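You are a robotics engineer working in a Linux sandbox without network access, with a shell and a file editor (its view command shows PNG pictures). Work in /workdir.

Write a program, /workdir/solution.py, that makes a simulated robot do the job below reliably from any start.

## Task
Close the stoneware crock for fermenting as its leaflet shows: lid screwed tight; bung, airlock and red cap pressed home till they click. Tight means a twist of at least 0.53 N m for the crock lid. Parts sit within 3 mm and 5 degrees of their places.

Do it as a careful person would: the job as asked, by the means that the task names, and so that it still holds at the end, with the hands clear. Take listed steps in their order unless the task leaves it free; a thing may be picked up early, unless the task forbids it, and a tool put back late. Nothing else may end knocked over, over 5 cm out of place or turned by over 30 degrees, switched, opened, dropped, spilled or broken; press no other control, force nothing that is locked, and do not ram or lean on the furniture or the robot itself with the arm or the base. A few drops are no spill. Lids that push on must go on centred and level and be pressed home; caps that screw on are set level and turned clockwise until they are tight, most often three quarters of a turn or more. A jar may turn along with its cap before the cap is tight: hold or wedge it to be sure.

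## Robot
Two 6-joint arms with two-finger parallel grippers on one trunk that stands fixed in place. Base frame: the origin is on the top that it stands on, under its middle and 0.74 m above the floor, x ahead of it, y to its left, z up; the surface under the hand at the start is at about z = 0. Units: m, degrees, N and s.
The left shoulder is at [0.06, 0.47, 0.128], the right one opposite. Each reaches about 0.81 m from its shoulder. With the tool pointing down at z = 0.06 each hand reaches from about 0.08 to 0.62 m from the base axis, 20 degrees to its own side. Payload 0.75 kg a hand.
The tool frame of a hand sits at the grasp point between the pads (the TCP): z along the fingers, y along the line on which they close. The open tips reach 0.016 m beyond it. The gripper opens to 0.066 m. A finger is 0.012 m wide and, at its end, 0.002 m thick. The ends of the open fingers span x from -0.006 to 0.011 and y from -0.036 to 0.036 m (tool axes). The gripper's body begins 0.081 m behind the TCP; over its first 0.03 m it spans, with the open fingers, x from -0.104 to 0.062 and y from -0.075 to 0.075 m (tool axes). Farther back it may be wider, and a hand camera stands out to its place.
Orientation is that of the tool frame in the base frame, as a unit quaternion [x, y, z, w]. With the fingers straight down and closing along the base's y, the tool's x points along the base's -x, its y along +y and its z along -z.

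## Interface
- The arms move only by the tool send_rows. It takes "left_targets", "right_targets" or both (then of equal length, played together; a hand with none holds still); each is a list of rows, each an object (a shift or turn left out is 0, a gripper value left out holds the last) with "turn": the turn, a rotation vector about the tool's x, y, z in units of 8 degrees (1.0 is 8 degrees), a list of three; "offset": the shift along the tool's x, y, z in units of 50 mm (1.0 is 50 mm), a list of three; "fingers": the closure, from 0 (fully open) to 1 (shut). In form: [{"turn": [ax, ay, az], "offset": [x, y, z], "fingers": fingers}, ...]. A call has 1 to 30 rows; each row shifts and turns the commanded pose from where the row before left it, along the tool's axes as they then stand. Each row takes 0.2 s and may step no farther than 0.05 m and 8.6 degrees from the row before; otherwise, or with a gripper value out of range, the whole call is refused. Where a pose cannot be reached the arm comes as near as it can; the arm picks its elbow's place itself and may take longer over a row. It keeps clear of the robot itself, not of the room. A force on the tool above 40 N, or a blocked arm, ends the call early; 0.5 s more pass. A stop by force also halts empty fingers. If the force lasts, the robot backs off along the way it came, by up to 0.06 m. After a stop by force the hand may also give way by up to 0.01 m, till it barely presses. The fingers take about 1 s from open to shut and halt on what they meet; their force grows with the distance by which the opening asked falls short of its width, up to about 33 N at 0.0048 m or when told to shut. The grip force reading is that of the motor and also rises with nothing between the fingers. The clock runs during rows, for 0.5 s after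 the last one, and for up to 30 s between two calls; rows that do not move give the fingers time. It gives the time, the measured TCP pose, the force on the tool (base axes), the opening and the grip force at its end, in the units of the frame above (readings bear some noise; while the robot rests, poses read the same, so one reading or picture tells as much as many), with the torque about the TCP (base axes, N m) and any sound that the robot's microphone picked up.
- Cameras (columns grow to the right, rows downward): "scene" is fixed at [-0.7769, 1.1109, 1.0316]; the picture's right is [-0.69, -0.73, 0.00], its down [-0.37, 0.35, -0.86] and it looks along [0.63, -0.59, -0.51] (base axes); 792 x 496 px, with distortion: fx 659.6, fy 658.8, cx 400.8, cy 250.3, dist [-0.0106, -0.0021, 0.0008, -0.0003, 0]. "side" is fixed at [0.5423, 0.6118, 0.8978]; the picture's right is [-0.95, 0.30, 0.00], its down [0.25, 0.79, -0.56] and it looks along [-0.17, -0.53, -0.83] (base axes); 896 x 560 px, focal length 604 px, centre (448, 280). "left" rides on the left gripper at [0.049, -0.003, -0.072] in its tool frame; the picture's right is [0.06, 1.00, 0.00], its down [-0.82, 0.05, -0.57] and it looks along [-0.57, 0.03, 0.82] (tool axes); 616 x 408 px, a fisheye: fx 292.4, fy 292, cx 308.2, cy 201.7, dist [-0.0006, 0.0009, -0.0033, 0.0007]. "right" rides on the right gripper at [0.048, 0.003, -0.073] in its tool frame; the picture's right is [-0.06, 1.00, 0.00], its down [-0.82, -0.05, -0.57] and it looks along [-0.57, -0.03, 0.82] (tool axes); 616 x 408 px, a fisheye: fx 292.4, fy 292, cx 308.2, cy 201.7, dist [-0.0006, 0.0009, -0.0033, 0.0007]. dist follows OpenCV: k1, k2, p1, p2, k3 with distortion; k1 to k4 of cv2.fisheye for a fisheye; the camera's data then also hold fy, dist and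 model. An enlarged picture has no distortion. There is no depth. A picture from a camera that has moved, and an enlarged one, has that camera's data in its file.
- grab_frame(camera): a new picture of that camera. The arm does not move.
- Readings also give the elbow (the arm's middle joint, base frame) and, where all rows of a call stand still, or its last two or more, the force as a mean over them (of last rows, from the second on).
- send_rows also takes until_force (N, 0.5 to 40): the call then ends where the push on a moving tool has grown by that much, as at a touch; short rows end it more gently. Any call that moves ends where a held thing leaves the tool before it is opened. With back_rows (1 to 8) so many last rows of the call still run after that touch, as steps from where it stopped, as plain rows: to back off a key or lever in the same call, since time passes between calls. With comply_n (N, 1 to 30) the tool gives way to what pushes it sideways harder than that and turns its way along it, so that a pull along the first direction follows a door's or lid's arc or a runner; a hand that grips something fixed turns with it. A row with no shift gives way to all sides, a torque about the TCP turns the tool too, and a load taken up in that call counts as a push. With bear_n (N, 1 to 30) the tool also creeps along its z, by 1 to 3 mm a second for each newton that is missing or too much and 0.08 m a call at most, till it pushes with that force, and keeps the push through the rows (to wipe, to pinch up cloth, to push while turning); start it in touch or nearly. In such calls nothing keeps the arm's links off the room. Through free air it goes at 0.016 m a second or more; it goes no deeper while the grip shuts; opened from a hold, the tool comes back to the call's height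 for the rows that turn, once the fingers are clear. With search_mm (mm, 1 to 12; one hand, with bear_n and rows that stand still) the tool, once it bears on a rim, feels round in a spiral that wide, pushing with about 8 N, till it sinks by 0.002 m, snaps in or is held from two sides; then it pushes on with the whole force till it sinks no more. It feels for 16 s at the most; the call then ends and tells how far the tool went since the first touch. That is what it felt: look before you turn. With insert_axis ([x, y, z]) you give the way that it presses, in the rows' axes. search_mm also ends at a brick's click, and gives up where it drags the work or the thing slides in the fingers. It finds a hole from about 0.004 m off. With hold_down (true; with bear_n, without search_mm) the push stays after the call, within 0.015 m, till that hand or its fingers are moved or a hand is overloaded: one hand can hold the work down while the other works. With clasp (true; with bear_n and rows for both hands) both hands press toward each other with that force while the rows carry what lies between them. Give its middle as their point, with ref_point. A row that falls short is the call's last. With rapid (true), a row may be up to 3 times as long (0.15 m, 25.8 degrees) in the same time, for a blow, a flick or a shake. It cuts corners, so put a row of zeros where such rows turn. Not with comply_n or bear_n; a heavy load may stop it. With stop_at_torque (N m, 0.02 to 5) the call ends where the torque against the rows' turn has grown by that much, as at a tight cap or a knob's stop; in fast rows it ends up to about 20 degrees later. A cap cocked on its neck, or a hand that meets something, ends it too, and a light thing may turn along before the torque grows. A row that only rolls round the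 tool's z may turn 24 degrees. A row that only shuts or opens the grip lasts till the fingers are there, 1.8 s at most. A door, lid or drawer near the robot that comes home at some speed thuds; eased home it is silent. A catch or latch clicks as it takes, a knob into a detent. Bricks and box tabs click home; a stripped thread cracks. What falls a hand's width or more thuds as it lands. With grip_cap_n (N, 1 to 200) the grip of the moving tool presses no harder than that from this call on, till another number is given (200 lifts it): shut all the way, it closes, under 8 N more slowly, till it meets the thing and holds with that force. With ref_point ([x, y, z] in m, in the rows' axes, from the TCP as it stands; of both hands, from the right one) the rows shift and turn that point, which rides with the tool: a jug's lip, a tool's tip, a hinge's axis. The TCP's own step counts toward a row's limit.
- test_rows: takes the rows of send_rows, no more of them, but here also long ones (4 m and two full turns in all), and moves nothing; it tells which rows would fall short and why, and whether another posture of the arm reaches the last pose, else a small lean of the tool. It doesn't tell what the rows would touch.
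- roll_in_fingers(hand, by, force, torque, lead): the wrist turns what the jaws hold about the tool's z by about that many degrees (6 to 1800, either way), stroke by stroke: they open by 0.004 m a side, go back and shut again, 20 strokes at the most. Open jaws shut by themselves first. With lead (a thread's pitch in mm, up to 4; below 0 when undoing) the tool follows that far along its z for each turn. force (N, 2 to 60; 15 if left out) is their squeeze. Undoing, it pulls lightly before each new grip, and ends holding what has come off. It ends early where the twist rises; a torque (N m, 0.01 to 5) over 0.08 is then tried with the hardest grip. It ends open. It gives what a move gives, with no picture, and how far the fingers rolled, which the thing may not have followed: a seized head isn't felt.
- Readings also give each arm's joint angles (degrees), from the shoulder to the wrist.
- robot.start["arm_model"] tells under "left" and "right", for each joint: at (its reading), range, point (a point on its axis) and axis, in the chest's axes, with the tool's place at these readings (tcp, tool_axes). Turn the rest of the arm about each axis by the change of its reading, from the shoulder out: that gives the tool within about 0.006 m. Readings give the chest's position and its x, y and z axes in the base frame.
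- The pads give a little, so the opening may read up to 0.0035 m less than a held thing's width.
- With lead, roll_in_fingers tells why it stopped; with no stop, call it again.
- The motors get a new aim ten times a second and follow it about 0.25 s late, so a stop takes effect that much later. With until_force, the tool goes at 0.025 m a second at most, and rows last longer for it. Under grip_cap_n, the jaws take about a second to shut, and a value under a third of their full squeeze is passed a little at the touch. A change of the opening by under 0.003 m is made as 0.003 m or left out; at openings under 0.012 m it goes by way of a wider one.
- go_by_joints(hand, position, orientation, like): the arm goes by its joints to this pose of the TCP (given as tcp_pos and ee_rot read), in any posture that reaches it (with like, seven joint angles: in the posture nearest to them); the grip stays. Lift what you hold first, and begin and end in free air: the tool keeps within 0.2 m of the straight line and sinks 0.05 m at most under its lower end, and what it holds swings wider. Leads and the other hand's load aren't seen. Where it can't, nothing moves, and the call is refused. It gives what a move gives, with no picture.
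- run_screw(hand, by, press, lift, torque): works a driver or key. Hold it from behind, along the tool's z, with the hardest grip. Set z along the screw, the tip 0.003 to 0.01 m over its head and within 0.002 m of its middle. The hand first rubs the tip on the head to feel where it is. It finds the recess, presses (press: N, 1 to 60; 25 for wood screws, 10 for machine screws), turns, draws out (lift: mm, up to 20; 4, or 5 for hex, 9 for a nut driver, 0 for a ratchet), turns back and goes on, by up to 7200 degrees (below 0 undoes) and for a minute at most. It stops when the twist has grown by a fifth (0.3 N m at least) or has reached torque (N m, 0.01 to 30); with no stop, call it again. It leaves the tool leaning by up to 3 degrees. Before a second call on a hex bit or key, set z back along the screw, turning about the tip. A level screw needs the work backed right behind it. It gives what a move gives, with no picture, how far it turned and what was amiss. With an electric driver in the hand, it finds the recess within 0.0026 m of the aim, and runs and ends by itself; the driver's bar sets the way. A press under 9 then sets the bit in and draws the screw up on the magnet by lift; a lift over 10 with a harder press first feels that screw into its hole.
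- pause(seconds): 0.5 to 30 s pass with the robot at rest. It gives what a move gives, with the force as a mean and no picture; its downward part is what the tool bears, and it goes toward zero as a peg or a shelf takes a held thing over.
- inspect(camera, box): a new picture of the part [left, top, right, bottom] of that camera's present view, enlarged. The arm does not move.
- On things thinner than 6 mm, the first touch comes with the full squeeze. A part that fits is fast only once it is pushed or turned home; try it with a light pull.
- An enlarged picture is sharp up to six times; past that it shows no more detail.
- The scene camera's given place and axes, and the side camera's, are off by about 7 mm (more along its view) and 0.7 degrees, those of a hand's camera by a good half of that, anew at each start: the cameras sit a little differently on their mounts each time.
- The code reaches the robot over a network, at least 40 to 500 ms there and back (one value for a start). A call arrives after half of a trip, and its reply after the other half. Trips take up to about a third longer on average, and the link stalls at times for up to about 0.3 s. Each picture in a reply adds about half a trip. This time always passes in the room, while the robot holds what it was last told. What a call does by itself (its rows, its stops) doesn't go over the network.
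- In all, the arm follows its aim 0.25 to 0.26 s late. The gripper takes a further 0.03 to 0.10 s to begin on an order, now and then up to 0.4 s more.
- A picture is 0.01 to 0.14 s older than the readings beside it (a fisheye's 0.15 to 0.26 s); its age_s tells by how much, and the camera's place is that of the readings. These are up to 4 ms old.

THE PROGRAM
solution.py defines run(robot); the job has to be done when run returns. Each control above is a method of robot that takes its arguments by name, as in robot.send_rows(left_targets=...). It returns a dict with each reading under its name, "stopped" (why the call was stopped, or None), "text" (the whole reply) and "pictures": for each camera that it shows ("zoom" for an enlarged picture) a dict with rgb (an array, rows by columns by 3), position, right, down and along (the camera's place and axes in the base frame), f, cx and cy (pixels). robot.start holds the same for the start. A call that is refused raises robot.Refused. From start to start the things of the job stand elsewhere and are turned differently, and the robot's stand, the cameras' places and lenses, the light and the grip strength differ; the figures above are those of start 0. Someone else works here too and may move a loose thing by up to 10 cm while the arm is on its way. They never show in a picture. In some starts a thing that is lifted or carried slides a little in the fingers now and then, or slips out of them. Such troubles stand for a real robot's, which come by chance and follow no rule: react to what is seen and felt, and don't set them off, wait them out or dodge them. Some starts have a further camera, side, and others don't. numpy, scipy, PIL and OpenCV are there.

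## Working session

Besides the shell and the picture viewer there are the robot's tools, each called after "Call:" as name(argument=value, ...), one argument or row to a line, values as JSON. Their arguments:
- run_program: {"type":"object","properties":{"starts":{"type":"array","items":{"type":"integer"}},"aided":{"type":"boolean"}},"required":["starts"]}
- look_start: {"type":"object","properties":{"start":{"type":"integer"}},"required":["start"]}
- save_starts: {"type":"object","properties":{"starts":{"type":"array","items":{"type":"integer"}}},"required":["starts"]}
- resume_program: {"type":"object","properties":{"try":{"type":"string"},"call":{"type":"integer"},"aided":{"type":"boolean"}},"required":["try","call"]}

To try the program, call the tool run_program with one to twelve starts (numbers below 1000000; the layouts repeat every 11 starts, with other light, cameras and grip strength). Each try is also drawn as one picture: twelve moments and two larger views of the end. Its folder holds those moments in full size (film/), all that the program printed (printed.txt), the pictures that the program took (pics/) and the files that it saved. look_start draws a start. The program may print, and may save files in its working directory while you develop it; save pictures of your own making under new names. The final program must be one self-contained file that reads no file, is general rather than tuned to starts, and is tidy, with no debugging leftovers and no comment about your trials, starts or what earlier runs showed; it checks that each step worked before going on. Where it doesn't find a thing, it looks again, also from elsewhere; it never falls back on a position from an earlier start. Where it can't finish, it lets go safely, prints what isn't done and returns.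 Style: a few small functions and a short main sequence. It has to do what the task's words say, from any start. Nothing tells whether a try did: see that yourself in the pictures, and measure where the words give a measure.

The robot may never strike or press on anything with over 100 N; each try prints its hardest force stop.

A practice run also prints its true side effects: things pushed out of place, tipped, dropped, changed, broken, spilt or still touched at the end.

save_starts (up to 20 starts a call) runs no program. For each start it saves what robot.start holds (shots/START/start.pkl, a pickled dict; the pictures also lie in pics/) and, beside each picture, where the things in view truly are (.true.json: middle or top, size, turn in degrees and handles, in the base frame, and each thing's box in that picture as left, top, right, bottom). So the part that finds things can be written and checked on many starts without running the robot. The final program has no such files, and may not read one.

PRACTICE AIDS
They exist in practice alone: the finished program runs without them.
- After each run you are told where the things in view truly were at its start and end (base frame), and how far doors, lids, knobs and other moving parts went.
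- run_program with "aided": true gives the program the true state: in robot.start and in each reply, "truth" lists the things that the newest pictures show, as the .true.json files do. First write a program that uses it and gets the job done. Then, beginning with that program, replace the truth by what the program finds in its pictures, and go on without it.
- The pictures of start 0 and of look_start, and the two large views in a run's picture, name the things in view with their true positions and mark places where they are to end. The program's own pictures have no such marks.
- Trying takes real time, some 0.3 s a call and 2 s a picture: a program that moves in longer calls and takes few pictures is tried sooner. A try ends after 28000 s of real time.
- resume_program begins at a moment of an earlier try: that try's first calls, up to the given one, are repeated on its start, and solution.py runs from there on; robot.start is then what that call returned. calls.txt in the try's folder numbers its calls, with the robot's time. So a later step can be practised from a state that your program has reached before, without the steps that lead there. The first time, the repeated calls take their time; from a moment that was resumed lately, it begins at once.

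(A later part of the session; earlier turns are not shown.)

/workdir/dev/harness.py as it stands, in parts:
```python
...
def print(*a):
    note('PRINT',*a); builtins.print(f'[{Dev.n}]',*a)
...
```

Call:
run_program(
  starts=[2001,2002,2003,2004,2005,2006,2007,2008,2009,2010,2011,2012],
  aided=false,
)

```text
start 2001: the program ran to its end; ended at 833 s after 454 calls; force stops 0; side effects: none; picture: runs/046_start2001/film.png
truly, at the start (base frame, m): stoneware crock middle [0.184, -0.008, 0.081], turned -86.0 degrees; glass weight middle [0.398, -0.048, 0.017], turned -52.0 degrees; rubber seal middle [0.392, 0.105, 0.015], turned -73.0 degrees; airlock float middle [0.179, 0.212, 0.015], turned 168.0 degrees; crock lid middle [0.49, -0.223, 0.022], turned 12.0 degrees; rubber bung middle [0.328, -0.141, 0.013], turned -147.0 degrees; airlock middle [0.343, -0.244, 0.017], turned 180.0 degrees; airlock cap middle [0.197, -0.357, 0.006], turned -18.0 degrees; airlock holder middle [0.25, -0.18, 0.013], turned -90.0 degrees; seal rest middle [0.392, 0.105, 0.006], turned -73.0 degrees; fermenting crock leaflet middle [0.585, 0.264, 0.133], turned -89.0 degrees; light switch rocker middle [0.684, 0.15, 0.453], turned to 7.0 degrees (shut -7.0, open 7.0)
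truly, at the end (base frame, m): stoneware crock middle [0.184, -0.008, 0.081], turned -86.0 degrees; glass weight middle [0.184, -0.007, 0.139], turned -31.0 degrees; rubber seal middle [0.185, -0.008, 0.161], turned -51.0 degrees; airlock float middle [0.185, -0.008, 0.228], turned 116.0 degrees; crock lid middle [0.184, -0.008, 0.17], turned 31.0 degrees; rubber bung middle [0.184, -0.008, 0.191], turned -127.0 degrees; airlock middle [0.184, -0.008, 0.222], turned -30.0 degrees; airlock cap middle [0.184, -0.008, 0.256], turned -126.0 degrees; airlock holder middle [0.25, -0.18, 0.013], turned -90.0 degrees; lemon quarter middle [0.171, -0.625, 0.019], turned -38.0 degrees; lemon quarter middle [0.074, -0.62, 0.019], turned -55.0 degrees; lemon board middle [0.12, -0.655, 0.005], turned -90.0 degrees; lemon quarter middle [0.163, -0.7, 0.019], turned -63.0 degrees; seal rest middle [0.393, 0.104, 0.006], turned -72.0 degrees
truly, parts that move: light switch rocker turns from -7 (shut) to 7 (open) degrees: 7 at the start, 7 to 7 on the way, 7 at the end
The twist on the lid read 0.79 N m.
The crock is closed.

start 2002: the program ran to its end; ended at 955 s after 545 calls; force stops 0; side effects: none; picture: runs/046_start2002/film.png
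truly, at the start (base frame, m): stoneware crock middle [0.383, -0.006, 0.081], turned 117.0 degrees; glass weight middle [0.311, 0.204, 0.017], turned -52.0 degrees; rubber seal middle [0.443, 0.199, 0.015], turned -86.0 degrees; airlock float middle [0.135, 0.081, 0.015], turned -169.0 degrees; crock lid middle [0.497, -0.24, 0.022], turned -92.0 degrees; rubber bung middle [0.376, -0.419, 0.013], turned -7.0 degrees; airlock middle [0.168, -0.018, 0.017], turned 145.0 degrees; airlock cap middle [0.275, -0.345, 0.006], turned 10.0 degrees; airlock holder middle [0.3, -0.23, 0.013], turned -90.0 degrees; seal rest middle [0.443, 0.199, 0.006], turned -86.0 degrees
truly, at the end (base frame, m): stoneware crock middle [0.383, -0.006, 0.081], turned 116.0 degrees; glass weight middle [0.384, -0.007, 0.139], turned -24.0 degrees; rubber seal middle [0.384, -0.006, 0.161], turned -118.0 degrees; airlock float middle [0.382, -0.006, 0.228], turned 123.0 degrees; crock lid middle [0.383, -0.006, 0.17], turned -66.0 degrees; rubber bung middle [0.383, -0.006, 0.191], turned 81.0 degrees; airlock middle [0.383, -0.006, 0.222], turned -179.0 degrees; airlock cap middle [0.383, -0.006, 0.256], turned -31.0 degrees; airlock holder middle [0.3, -0.23, 0.013], turned -90.0 degrees; seal rest middle [0.438, 0.201, 0.006], turned -89.0 degrees; lemon quarter middle [0.221, -0.675, 0.019], turned -38.0 degrees; lemon quarter middle [0.124, -0.67, 0.019], turned -55.0 degrees
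truly, parts that move: light switch rocker turns from -7 (shut) to 7 (open) degrees: 7 at the start, 7 to 7 on the way, 7 at the end
The twist on the lid read 0.84 N m.
The crock is closed.

start 2003: the program ran to its end; ended at 735 s after 448 calls; force stops 0; side effects: none; picture: runs/046_start2003/film.png
truly, at the start (base frame, m): stoneware crock middle [0.272, 0.029, 0.081], turned 16.0 degrees; glass weight middle [0.244, 0.189, 0.017], turned -93.0 degrees; rubber seal middle [0.382, 0.207, 0.015], turned -103.0 degrees; airlock float middle [0.131, 0.2, 0.015], turned -128.0 degrees; crock lid middle [0.557, -0.197, 0.022], turned -55.0 degrees; rubber bung middle [0.391, -0.359, 0.013], turned 110.0 degrees; airlock middle [0.122, -0.213, 0.017], turned -32.0 degrees; airlock cap middle [0.23, -0.314, 0.006], turned -22.0 degrees; airlock holder middle [0.25, -0.18, 0.013], turned -90.0 degrees; seal rest middle [0.382, 0.207, 0.006], turned -103.0 degrees; fermenting crock leaflet middle [0.579, 0.286, 0.133], turned -92.0 degrees; light switch rocker middle [0.683, 0.15, 0.453], turned to 7.0 degrees (shut -7.0, open 7.0)
truly, at the end (base frame, m): stoneware crock middle [0.272, 0.029, 0.081], turned 16.0 degrees; glass weight middle [0.272, 0.029, 0.139], turned -125.0 degrees; rubber seal middle [0.273, 0.029, 0.161], turned -134.0 degrees; airlock float middle [0.272, 0.029, 0.228], turned -145.0 degrees; crock lid middle [0.272, 0.029, 0.17], turned -24.0 degrees; rubber bung middle [0.272, 0.029, 0.191], turned -147.0 degrees; airlock middle [0.272, 0.029, 0.222], turned -91.0 degrees; airlock cap middle [0.272, 0.029, 0.256], turned 78.0 degrees; airlock holder middle [0.25, -0.18, 0.013], turned -90.0 degrees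; lemon quarter middle [0.171, -0.625, 0.019], turned -38.0 degrees; seal rest middle [0.381, 0.21, 0.006], turned -102.0 degrees; lemon quarter middle [0.074, -0.62, 0.019], turned -55.0 degrees; lemon board middle [0.12, -0.655, 0.005], turned -90.0 degrees; lemon quarter middle [0.164, -0.7, 0.019], turned -63.0 degrees; fermenting crock leaflet middle [0.579, 0.286, 0.133], turned -92.0 degrees
truly, parts that move: light switch rocker turns from -7 (shut) to 7 (open) degrees: 7 at the start, 7 to 7 on the way, 7 at the end
The twist on the lid read 0.85 N m.
The crock is closed.

start 2004: the program ran to its end; ended at 828 s after 527 calls; force stops 0; side effects: none; picture: runs/046_start2004/film.png
truly, at the start (base frame, m): stoneware crock middle [0.316, 0.052, 0.081], turned -101.0 degrees; glass weight middle [0.133, -0.003, 0.017], turned -94.0 degrees; rubber seal middle [0.392, 0.226, 0.015], turned -95.0 degrees; airlock float middle [0.269, 0.236, 0.015], turned 114.0 degrees; crock lid middle [0.492, -0.2, 0.022], turned 113.0 degrees; rubber bung middle [0.203, -0.095, 0.013], turned -107.0 degrees; airlock middle [0.378, -0.389, 0.017], turned -93.0 degrees; airlock cap middle [0.19, -0.307, 0.006], turned 90.0 degrees; airlock holder middle [0.25, -0.18, 0.013], turned -90.0 degrees; seal rest middle [0.392, 0.226, 0.006], turned -95.0 degrees; fermenting crock leaflet middle [0.578, 0.346, 0.133], turned -90.0 degrees; light switch rocker middle [0.683, 0.15, 0.453], turned to 7.0 degrees (shut -7.0, open 7.0)
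truly, at the end (base frame, m): stoneware crock middle [0.316, 0.052, 0.081], turned -101.0 degrees; glass weight middle [0.315, 0.053, 0.139], turned -93.0 degrees; rubber seal middle [0.317, 0.053, 0.161], turned -138.0 degrees; airlock float middle [0.316, 0.053, 0.228], turned 63.0 degrees; crock lid middle [0.316, 0.052, 0.17], turned 152.0 degrees; rubber bung middle [0.316, 0.052, 0.191], turned -89.0 degrees; airlock middle [0.316, 0.052, 0.222], turned -141.0 degrees; airlock cap middle [0.316, 0.052, 0.256], turned 11.0 degrees; airlock holder middle [0.25, -0.18, 0.013], turned -90.0 degrees; seal rest middle [0.391, 0.228, 0.006], turned -93.0 degrees; lemon quarter middle [0.171, -0.625, 0.019], turned -38.0 degrees; lemon quarter middle [0.074, -0.62, 0.019], turned -55.0 degrees; lemon board middle [0.12, -0.655, 0.005], turned -90.0 degrees; fermenting crock leaflet middle [0.578, 0.346, 0.133], turned -90.0 degrees; lemon quarter middle [0.164, -0.7, 0.019], turned -63.0 degrees
truly, parts that move: light switch rocker turns from -7 (shut) to 7 (open) degrees: 7 at the start, 7 to 7 on the way, 7 at the end
The twist on the lid read 0.66 N m.
Trouble: the lid is not tight.
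The twist on the lid read 0.85 N m.
Trouble: the airlock does not go in.
The crock is closed.

start 2005: the program ran to its end; ended at 809 s after 465 calls; force stops 0; side effects: none; picture: runs/046_start2005/film.png
truly, at the start (base frame, m): stoneware crock middle [0.254, 0.018, 0.081], turned -85.0 degrees; glass weight middle [0.221, 0.182, 0.017], turned 149.0 degrees; rubber seal middle [0.441, 0.191, 0.015], turned -75.0 degrees; airlock float middle [0.49, 0.361, 0.015], turned 79.0 degrees; crock lid middle [0.567, -0.032, 0.022], turned 74.0 degrees; rubber bung middle [0.442, -0.283, 0.013], turned 144.0 degrees; airlock middle [0.446, -0.174, 0.017], turned -106.0 degrees; airlock cap middle [0.344, -0.358, 0.006], turned -125.0 degrees; airlock holder middle [0.3, -0.18, 0.013], turned -90.0 degrees; seal rest middle [0.441, 0.191, 0.006], turned -75.0 degrees; fermenting crock leaflet middle [0.634, 0.293, 0.133], turned -90.0 degrees
truly, at the end (base frame, m): stoneware crock middle [0.254, 0.018, 0.081], turned -85.0 degrees; glass weight middle [0.253, 0.018, 0.139], turned 141.0 degrees; rubber seal middle [0.254, 0.019, 0.161], turned -74.0 degrees; airlock float middle [0.255, 0.018, 0.228], turned 50.0 degrees; crock lid middle [0.254, 0.018, 0.17], turned 75.0 degrees; rubber bung middle [0.254, 0.018, 0.191], turned 157.0 degrees; airlock middle [0.254, 0.018, 0.222], turned -41.0 degrees; airlock cap middle [0.254, 0.018, 0.256], turned -25.0 degrees; airlock holder middle [0.3, -0.18, 0.013], turned -90.0 degrees; lemon quarter middle [0.221, -0.625, 0.019], turned -38.0 degrees; lemon quarter middle [0.124, -0.62, 0.019], turned -55.0 degrees; seal rest middle [0.437, 0.196, 0.006], turned -70.0 degrees; lemon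 board middle [0.17, -0.655, 0.005], turned -90.0 degrees; lemon quarter middle [0.214, -0.7, 0.019], turned -63.0 degrees; lemon quarter middle [0.117, -0.7, 0.019], turned -30.0 degrees
truly, parts that move: light switch rocker turns from -7 (shut) to 7 (open) degrees: 7 at the start, 7 to 7 on the way, 7 at the end
Trouble: the weight is not where it was.
The twist on the lid read 0.93 N m.
The crock is closed.

start 2006: the program ran to its end; ended at 734 s after 442 calls; force stops 0; side effects: none; picture: runs/046_start2006/film.png
truly, at the start (base frame, m): stoneware crock middle [0.252, -0.05, 0.081], turned -180.0 degrees; glass weight middle [0.233, 0.141, 0.017], turned -95.0 degrees; rubber seal middle [0.396, 0.204, 0.015], turned -80.0 degrees; airlock float middle [0.14, 0.241, 0.015], turned 164.0 degrees; crock lid middle [0.437, -0.11, 0.022], turned -88.0 degrees; rubber bung middle [0.424, 0.08, 0.013], turned 82.0 degrees; airlock middle [0.236, -0.183, 0.017], turned 99.0 degrees; airlock cap middle [0.371, -0.387, 0.006], turned -104.0 degrees; airlock holder middle [0.3, -0.23, 0.013], turned -90.0 degrees; seal rest middle [0.396, 0.204, 0.006], turned -80.0 degrees; fermenting crock leaflet middle [0.629, 0.24, 0.133], turned -90.0 degrees
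truly, at the end (base frame, m): stoneware crock middle [0.252, -0.05, 0.081], turned -180.0 degrees; glass weight middle [0.252, -0.05, 0.139], turned -125.0 degrees; rubber seal middle [0.253, -0.05, 0.161], turned -119.0 degrees; airlock float middle [0.252, -0.05, 0.228], turned -130.0 degrees; crock lid middle [0.252, -0.05, 0.17], turned -78.0 degrees; rubber bung middle [0.252, -0.05, 0.191], turned 47.0 degrees; airlock middle [0.252, -0.05, 0.222], turned -30.0 degrees; airlock cap middle [0.252, -0.05, 0.256], turned -5.0 degrees; airlock holder middle [0.3, -0.23, 0.013], turned -90.0 degrees; seal rest middle [0.392, 0.207, 0.006], turned -81.0 degrees; lemon quarter middle [0.221, -0.675, 0.019], turned -38.0 degrees; lemon quarter middle [0.124, -0.67, 0.019], turned -55.0 degrees
truly, parts that move: light switch rocker turns from -7 (shut) to 7 (open) degrees: 7 at the start, 7 to 7 on the way, 7 at the end
The twist on the lid read 0.98 N m.
The crock is closed.

start 2007: the program ran to its end; ended at 1002 s after 518 calls; force stops 0; side effects: none; picture: runs/046_start2007/film.png
truly, at the start (base frame, m): stoneware crock middle [0.414, 0.009, 0.081], turned -106.0 degrees; glass weight middle [0.245, 0.245, 0.017], turned -83.0 degrees; rubber seal middle [0.43, 0.213, 0.015], turned -82.0 degrees; airlock float middle [0.251, 0.126, 0.015], turned 88.0 degrees; crock lid middle [0.443, -0.179, 0.022], turned 78.0 degrees; rubber bung middle [0.219, -0.034, 0.013], turned 118.0 degrees; airlock middle [0.23, -0.389, 0.017], turned -36.0 degrees; airlock cap middle [0.55, -0.31, 0.006], turned 176.0 degrees; airlock holder middle [0.3, -0.23, 0.013], turned -90.0 degrees; seal rest middle [0.43, 0.213, 0.006], turned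 -82.0 degrees; fermenting crock leaflet middle [0.634, 0.279, 0.133], turned -89.0 degrees
truly, at the end (base frame, m): stoneware crock middle [0.41, 0.009, 0.081], turned -111.0 degrees; glass weight middle [0.409, 0.009, 0.139], turned -43.0 degrees; rubber seal middle [0.41, 0.009, 0.161], turned -107.0 degrees; airlock float middle [0.409, 0.01, 0.228], turned 102.0 degrees; crock lid middle [0.41, 0.009, 0.17], turned 108.0 degrees; rubber bung middle [0.41, 0.009, 0.191], turned 103.0 degrees; airlock middle [0.41, 0.009, 0.222], turned -141.0 degrees; airlock cap middle [0.41, 0.009, 0.256], turned 164.0 degrees; airlock holder middle [0.3, -0.23, 0.013], turned -90.0 degrees; seal rest middle [0.427, 0.216, 0.006], turned -83.0 degrees; lemon quarter middle [0.221, -0.675, 0.019], turned -38.0 degrees; lemon quarter middle [0.124, -0.67, 0.019], turned -55.0 degrees
truly, parts that move: light switch rocker turns from -7 (shut) to 7 (open) degrees: 7 at the start, 7 to 7 on the way, 7 at the end
The twist on the lid read 0.88 N m.
The crock is closed.

start 2008: the program ran to its end; ended at 906 s after 522 calls; force stops 0; side effects: none; picture: runs/046_start2008/film.png
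truly, at the start (base frame, m): stoneware crock middle [0.451, -0.081, 0.081], turned -120.0 degrees; glass weight middle [0.277, 0.1, 0.017], turned -175.0 degrees; rubber seal middle [0.342, 0.248, 0.015], turned -104.0 degrees; airlock float middle [0.154, -0.016, 0.015], turned -147.0 degrees; crock lid middle [0.507, -0.308, 0.022], turned -9.0 degrees; rubber bung middle [0.254, -0.035, 0.013], turned -173.0 degrees; airlock middle [0.273, -0.088, 0.017], turned 142.0 degrees; airlock cap middle [0.362, -0.297, 0.006], turned 63.0 degrees; airlock holder middle [0.25, -0.18, 0.013], turned -90.0 degrees; seal rest middle [0.342, 0.248, 0.006], turned -104.0 degrees; fermenting crock leaflet middle [0.571, 0.275, 0.133], turned -90.0 degrees; light switch rocker middle [0.683, 0.15, 0.453], turned to 7.0 degrees (shut -7.0, open 7.0)
truly, at the end (base frame, m): stoneware crock middle [0.451, -0.082, 0.081], turned -120.0 degrees; glass weight middle [0.45, -0.081, 0.139], turned 154.0 degrees; rubber seal middle [0.452, -0.081, 0.161], turned -36.0 degrees; airlock float middle [0.451, -0.081, 0.228], turned 148.0 degrees; crock lid middle [0.451, -0.082, 0.17], turned 2.0 degrees; rubber bung middle [0.451, -0.082, 0.191], turned 133.0 degrees; airlock middle [0.451, -0.082, 0.222], turned 170.0 degrees; airlock cap middle [0.451, -0.082, 0.256], turned 21.0 degrees; airlock holder middle [0.249, -0.182, 0.013], turned -90.0 degrees; seal rest middle [0.342, 0.248, 0.006], turned -104.0 degrees; lemon quarter middle [0.171, -0.625, 0.019], turned -38.0 degrees; lemon quarter middle [0.074, -0.62, 0.019], turned -55.0 degrees; lemon board middle [0.12, -0.655, 0.005], turned -90.0 degrees; fermenting crock leaflet middle [0.571, 0.275, 0.133], turned -90.0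 degrees; lemon quarter middle [0.164, -0.7, 0.019], turned -63.0 degrees
truly, parts that move: light switch rocker turns from -7 (shut) to 7 (open) degrees: 7 at the start, 7 to 7 on the way, 7 at the end
Trouble: the weight was not seen over the crock.
The twist on the lid read 0.85 N m.
The crock is closed.

start 2009: the program ran to its end; ended at 796 s after 470 calls; force stops 0; side effects: none; picture: runs/046_start2009/film.png
truly, at the start (base frame, m): stoneware crock middle [0.37, 0.022, 0.081], turned -89.0 degrees; glass weight middle [0.186, 0.078, 0.017], turned -121.0 degrees; rubber seal middle [0.392, 0.195, 0.015], turned -81.0 degrees; airlock float middle [0.251, 0.18, 0.015], turned 38.0 degrees; crock lid middle [0.501, -0.158, 0.022], turned -130.0 degrees; rubber bung middle [0.169, -0.048, 0.013], turned -60.0 degrees; airlock middle [0.166, -0.149, 0.017], turned 79.0 degrees; airlock cap middle [0.378, -0.326, 0.006], turned -150.0 degrees; airlock holder middle [0.256, -0.147, 0.013], turned -95.0 degrees; seal rest middle [0.392, 0.195, 0.006], turned -81.0 degrees; fermenting crock leaflet middle [0.587, 0.287, 0.133], turned -90.0 degrees; light switch rocker middle [0.684, 0.15, 0.453], turned to 7.0 degrees (shut -7.0, open 7.0)
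truly, at the end (base frame, m): stoneware crock middle [0.371, 0.023, 0.081], turned -89.0 degrees; glass weight middle [0.371, 0.022, 0.139], turned -110.0 degrees; rubber seal middle [0.371, 0.023, 0.161], turned -94.0 degrees; airlock float middle [0.372, 0.023, 0.228], turned 37.0 degrees; crock lid middle [0.371, 0.023, 0.17], turned -162.0 degrees; rubber bung middle [0.371, 0.023, 0.191], turned -61.0 degrees; airlock middle [0.371, 0.023, 0.222], turned 50.0 degrees; airlock cap middle [0.371, 0.023, 0.256], turned 174.0 degrees; airlock holder middle [0.256, -0.147, 0.013], turned -95.0 degrees; lemon quarter middle [0.171, -0.625, 0.019], turned -38.0 degrees; seal rest middle [0.388, 0.197, 0.006], turned -82.0 degrees; lemon quarter middle [0.074, -0.62, 0.019], turned -55.0 degrees; lemon board middle [0.12, -0.655, 0.005], turned -90.0 degrees; lemon quarter middle [0.163, -0.7, 0.019], turned -63.0 degrees; fermenting crock leaflet middle [0.587, 0.287, 0.133], turned -90.0 degrees
truly, parts that move: light switch rocker turns from -7 (shut) to 7 (open) degrees: 7 at the start, 7 to 7 on the way, 7 at the end
The twist on the lid read 0.95 N m.
The crock is closed.

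start 2010: the program ran to its end; ended at 791 s after 443 calls; force stops 0; side effects: none; picture: runs/046_start2010/film.png
truly, at the start (base frame, m): stoneware crock middle [0.312, 0.046, 0.081], turned -92.0 degrees; glass weight middle [0.249, 0.194, 0.017], turned -98.0 degrees; rubber seal middle [0.387, 0.241, 0.015], turned -104.0 degrees; airlock float middle [0.158, 0.14, 0.015], turned 23.0 degrees; crock lid middle [0.378, -0.191, 0.022], turned -152.0 degrees; rubber bung middle [0.176, -0.17, 0.013], turned -153.0 degrees; airlock middle [0.17, -0.086, 0.017], turned -18.0 degrees; airlock cap middle [0.193, -0.333, 0.006], turned -103.0 degrees; seal rest middle [0.387, 0.241, 0.006], turned -104.0 degrees; airlock holder middle [0.25, -0.18, 0.013], turned -90.0 degrees; fermenting crock leaflet middle [0.582, 0.297, 0.133], turned -91.0 degrees; light switch rocker middle [0.683, 0.15, 0.453], turned to 7.0 degrees (shut -7.0, open 7.0)
truly, at the end (base frame, m): stoneware crock middle [0.312, 0.046, 0.081], turned -92.0 degrees; rubber seal middle [0.312, 0.045, 0.161], turned -129.0 degrees; airlock float middle [0.311, 0.045, 0.228], turned 59.0 degrees; crock lid middle [0.312, 0.046, 0.17], turned 177.0 degrees; rubber bung middle [0.312, 0.046, 0.191], turned -134.0 degrees; airlock middle [0.312, 0.046, 0.222], turned -146.0 degrees; airlock cap middle [0.312, 0.046, 0.256], turned 177.0 degrees; airlock holder middle [0.25, -0.18, 0.013], turned -90.0 degrees; seal rest middle [0.387, 0.241, 0.006], turned -101.0 degrees; lemon quarter middle [0.171, -0.625, 0.019], turned -38.0 degrees; lemon quarter middle [0.074, -0.62, 0.019], turned -55.0 degrees; lemon board middle [0.12, -0.655, 0.005], turned -90.0 degrees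; fermenting crock leaflet middle [0.582, 0.297, 0.133], turned -91.0 degrees; lemon quarter middle [0.164, -0.7, 0.019], turned -63.0 degrees
truly, parts that move: light switch rocker turns from -7 (shut) to 7 (open) degrees: 7 at the start, 7 to 7 on the way, 7 at the end
The twist on the lid read 0.96 N m.
The crock is closed.

start 2011: the program ran to its end; ended at 976 s after 549 calls; force stops 0; side effects: none; picture: runs/046_start2011/film.png
truly, at the start (base frame, m): stoneware crock middle [0.232, 0.015, 0.081], turned -129.0 degrees; glass weight middle [0.436, -0.053, 0.017], turned -178.0 degrees; rubber seal middle [0.311, 0.266, 0.015], turned -108.0 degrees; airlock float middle [0.097, 0.231, 0.015], turned 149.0 degrees; crock lid middle [0.419, -0.212, 0.022], turned 167.0 degrees; rubber bung middle [0.312, -0.322, 0.013], turned -120.0 degrees; airlock middle [0.238, -0.319, 0.017], turned 7.0 degrees; airlock cap middle [0.402, -0.362, 0.006], turned -1.0 degrees; airlock holder middle [0.25, -0.18, 0.013], turned -90.0 degrees; seal rest middle [0.311, 0.266, 0.006], turned -108.0 degrees; fermenting crock leaflet middle [0.582, 0.296, 0.133], turned -91.0 degrees; light switch rocker middle [0.684, 0.15, 0.453], turned to 7.0 degrees (shut -7.0, open 7.0)
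truly, at the end (base frame, m): stoneware crock middle [0.233, 0.015, 0.081], turned -130.0 degrees; glass weight middle [0.233, 0.015, 0.139], turned -148.0 degrees; rubber seal middle [0.234, 0.015, 0.161], turned -149.0 degrees; airlock float middle [0.233, 0.013, 0.228], turned 107.0 degrees; crock lid middle [0.233, 0.015, 0.17], turned 171.0 degrees; rubber bung middle [0.233, 0.015, 0.191], turned -50.0 degrees; airlock middle [0.233, 0.015, 0.222], turned -60.0 degrees; airlock cap middle [0.233, 0.015, 0.256], turned 96.0 degrees; seal rest middle [0.309, 0.268, 0.006], turned -107.0 degrees; airlock holder middle [0.25, -0.18, 0.013], turned -90.0 degrees; lemon quarter middle [0.171, -0.625, 0.019], turned -38.0 degrees; lemon quarter middle [0.074, -0.62, 0.019], turned -55.0 degrees; lemon board middle [0.12, -0.655, 0.005], turned -90.0 degrees; lemon quarter middle [0.163, -0.7, 0.019], turned -63.0 degrees; fermenting crock leaflet middle [0.582, 0.296, 0.133], turned -91.0 degrees
truly, parts that move: light switch rocker turns from -7 (shut) to 7 (open) degrees: 7 at the start, 7 to 7 on the way, 7 at the end
Trouble: the weight does not sit right.
The twist on the lid read 0.76 N m.
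Trouble: the airlock is not where it was.
The crock is closed.

start 2012: the program ran to its end; ended at 834 s after 452 calls; force stops 0; side effects: none; picture: runs/046_start2012/film.png
truly, at the start (base frame, m): stoneware crock middle [0.184, -0.008, 0.081], turned -86.0 degrees; glass weight middle [0.398, -0.048, 0.017], turned -52.0 degrees; rubber seal middle [0.392, 0.105, 0.015], turned -73.0 degrees; airlock float middle [0.179, 0.212, 0.015], turned 168.0 degrees; crock lid middle [0.49, -0.223, 0.022], turned 12.0 degrees; rubber bung middle [0.328, -0.141, 0.013], turned -147.0 degrees; airlock middle [0.343, -0.244, 0.017], turned 180.0 degrees; airlock cap middle [0.198, -0.357, 0.006], turned -18.0 degrees; airlock holder middle [0.25, -0.18, 0.013], turned -90.0 degrees; seal rest middle [0.392, 0.105, 0.006], turned -73.0 degrees; fermenting crock leaflet middle [0.585, 0.264, 0.133], turned -89.0 degrees; light switch rocker middle [0.683, 0.15, 0.453], turned to 7.0 degrees (shut -7.0, open 7.0)
truly, at the end (base frame, m): stoneware crock middle [0.185, -0.008, 0.081], turned -87.0 degrees; glass weight middle [0.185, -0.008, 0.139], turned -32.0 degrees; rubber seal middle [0.186, -0.008, 0.161], turned -54.0 degrees; airlock float middle [0.184, -0.009, 0.228], turned 119.0 degrees; crock lid middle [0.185, -0.008, 0.17], turned 41.0 degrees; rubber bung middle [0.185, -0.008, 0.191], turned -127.0 degrees; airlock middle [0.185, -0.008, 0.222], turned -30.0 degrees; airlock cap middle [0.185, -0.008, 0.256], turned 155.0 degrees; airlock holder middle [0.25, -0.18, 0.013], turned -90.0 degrees; lemon quarter middle [0.171, -0.625, 0.019], turned -38.0 degrees; lemon quarter middle [0.074, -0.62, 0.019], turned -55.0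 degrees; lemon board middle [0.12, -0.655, 0.005], turned -90.0 degrees; seal rest middle [0.393, 0.106, 0.006], turned -72.0 degrees; lemon quarter middle [0.164, -0.7, 0.019], turned -63.0 degrees; fermenting crock leaflet middle [0.585, 0.264, 0.133], turned -89.0 degrees
truly, parts that move: light switch rocker turns from -7 (shut) to 7 (open) degrees: 7 at the start, 7 to 7 on the way, 7 at the end
The twist on the lid read 0.81 N m.
The crock is closed.
```

```bash
cd /workdir; cat > /tmp/pl.py <<'E'
import glob,os,sys
run,a,b=sys.argv[1],float(sys.argv[2]),float(sys.argv[3])
L=[l.split() for l in open(f'/workdir/runs/{run}/calls.txt')]
P=[l for l in L if l[-1] in('grab_frame','inspect')]
F=[f for f in sorted(glob.glob(f'/workdir/runs/{run}/pics/*.png')) if not os.path.basename(f).startswith('000')]
print(run,' '.join(f"{l[1]}:{os.path.basename(f)[:-4]}" for l,f in zip(P,F) if a<float(l[1])<b))
E
python3 /tmp/pl.py 046_start2010 70 200; python3 /tmp/pl.py 046_start2008 70 260; python3 /tmp/pl.py 046_start2011 60 290;  python3 /tmp/pl.py 046_start2005 60 150; python3 /tmp/pl.py 046_start2004 500 700;  python3 /tmp/pl.py 046_start2011 620 780
```

```text
046_start2010 75.1:051_left 76.2:052_zoom 87.8:059_left 91.2:062_zoom 99.0:070_left 117.3:078_left 118.2:079_right 123.0:084_zoom 123.7:085_zoom 148.8:109_zoom 149.4:110_zoom 167.2:118_left 168.2:119_zoom 181.0:125_left 184.3:128_zoom 191.9:135_left
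046_start2008 74.7:048_left 75.9:049_zoom 91.8:057_right 96.2:062_zoom 108.8:075_right 119.1:080_left 119.7:082_right 123.9:086_zoom 124.5:087_zoom 142.0:097_left 142.6:098_right 147.0:102_zoom 147.6:103_zoom 172.2:128_zoom 172.8:129_zoom 187.7:136_left 188.6:137_zoom 202.4:143_left 205.9:146_zoom 215.5:155_left 232.9:162_left 233.5:163_right 242.2:172_zoom 242.8:173_zoom 259.9:188_zoom
046_start2011 62.3:036_right 64.0:037_zoom 70.3:041_right 75.8:045_right 77.3:046_zoom 85.9:052_right 87.0:053_zoom 101.8:060_right 106.6:065_zoom 115.8:073_right 126.4:078_left 127.2:079_right 133.3:085_zoom 134.3:086_zoom 170.5:119_zoom 171.3:120_zoom 181.5:126_zoom 182.1:127_zoom 192.6:132_zoom 193.2:133_zoom 201.3:137_zoom 201.8:139_zoom 207.7:142_zoom 208.2:143_zoom 218.3:148_zoom 219.1:149_zoom 227.2:154_left 232.7:158_zoom 242.1:166_left 250.5:170_left 251.3:171_right 257.5:177_zoom 258.1:178_zoom 263.1:182_zoom 263.8:183_zoom
046_start2005 64.5:041_right 70.6:045_right 71.6:046_zoom 78.3:051_left 79.3:052_zoom 90.5:059_left 103.7:068_left 104.7:069_zoom 115.7:075_left 118.9:079_zoom 126.3:086_left 142.5:094_left 143.2:095_right 148.1:099_zoom 148.8:100_zoom
046_start2004 505.8:351_zoom 506.3:352_zoom 510.9:357_zoom 511.4:358_zoom 532.6:377_zoom 533.1:378_zoom 547.9:383_right 548.7:384_zoom 560.7:390_right 563.4:393_zoom 570.2:399_right 585.4:407_left 585.9:408_right 592.8:415_zoom 593.3:416_zoom 611.6:429_left 612.1:430_right 617.5:437_zoom 618.0:438_zoom 634.1:451_zoom 634.6:452_zoom 647.3:457_left 648.0:458_zoom 658.6:464_left 661.2:467_zoom 668.1:473_left 683.1:480_left 683.7:481_right 690.4:488_zoom 691.0:489_zoom 694.8:493_zoom 695.4:494_zoom
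046_start2011 624.4:401_right 640.4:406_left 641.3:407_right 648.4:414_zoom 649.1:415_zoom 671.9:431_zoom 672.5:432_zoom 690.4:439_right 691.7:440_zoom 702.6:445_right 714.2:451_right 715.4:452_zoom 726.1:458_right 729.7:461_zoom 737.6:467_right 750.0:471_left 750.8:472_right 754.2:476_zoom 755.1:477_zoom 774.0:491_zoom 774.9:492_zoom
```

```bash
cd /workdir/dev; A=../runs/046_start2010/pics; B=../runs/046_start2008/pics; C=../runs/046_start2011/pics; D=../runs/046_start2005/pics; E=../runs/046_start2004/pics; python3 mont.py 5 320 240 $A/109_zoom.png $A/110_zoom.png $D/051_left.png $D/059_left.png $D/068_left.png $B/075_right.png $B/080_left.png $B/082_right.png $B/086_zoom.png $B/087_zoom.png $C/119_zoom.png $C/126_zoom.png $C/158_zoom.png $C/439_right.png $C/445_right.png $E/415_zoom.png $E/416_zoom.png $E/429_left.png $E/437_zoom.png $E/451_zoom.png
```

```text
(no output)
```

View /workdir/pics/m.png

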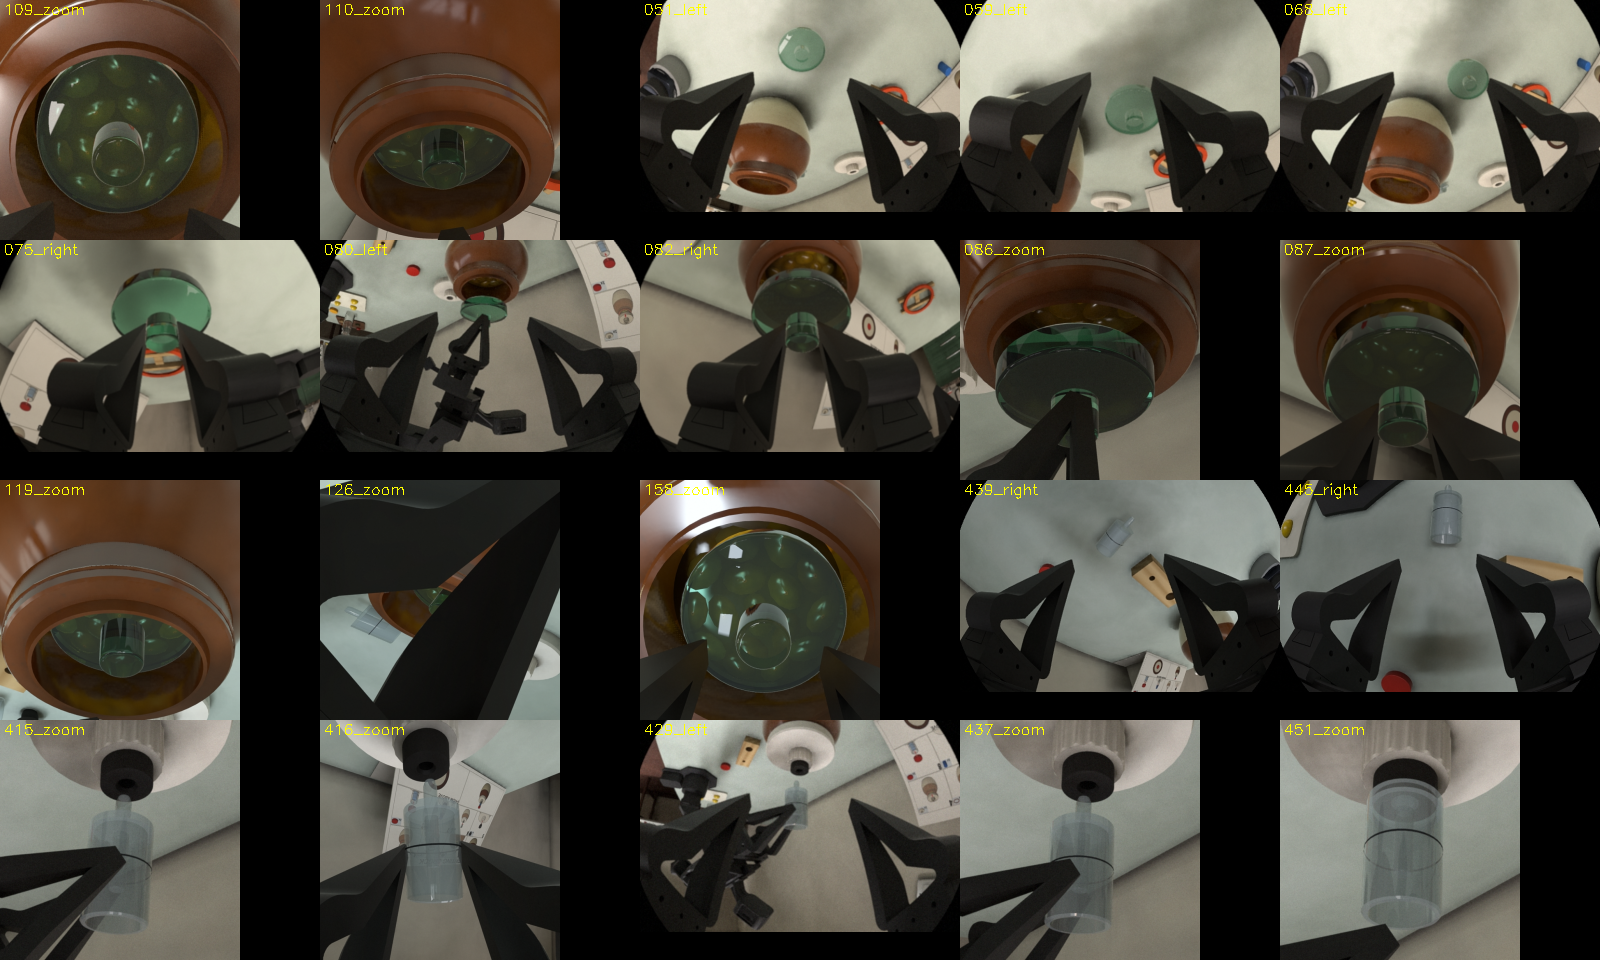

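```bash
cd /workdir; cmp solution.py runs/046_start2012/solution.py && echo same; diff solution.py dev/final_044.py; grep -n -i -E "truth|pickle|imwrite|imread|\bopen\(|trial|Dev\." solution.py
```

```text
same
1225d1224
<     print(f'The twist on the lid read {twist:.2f} N m.')
```

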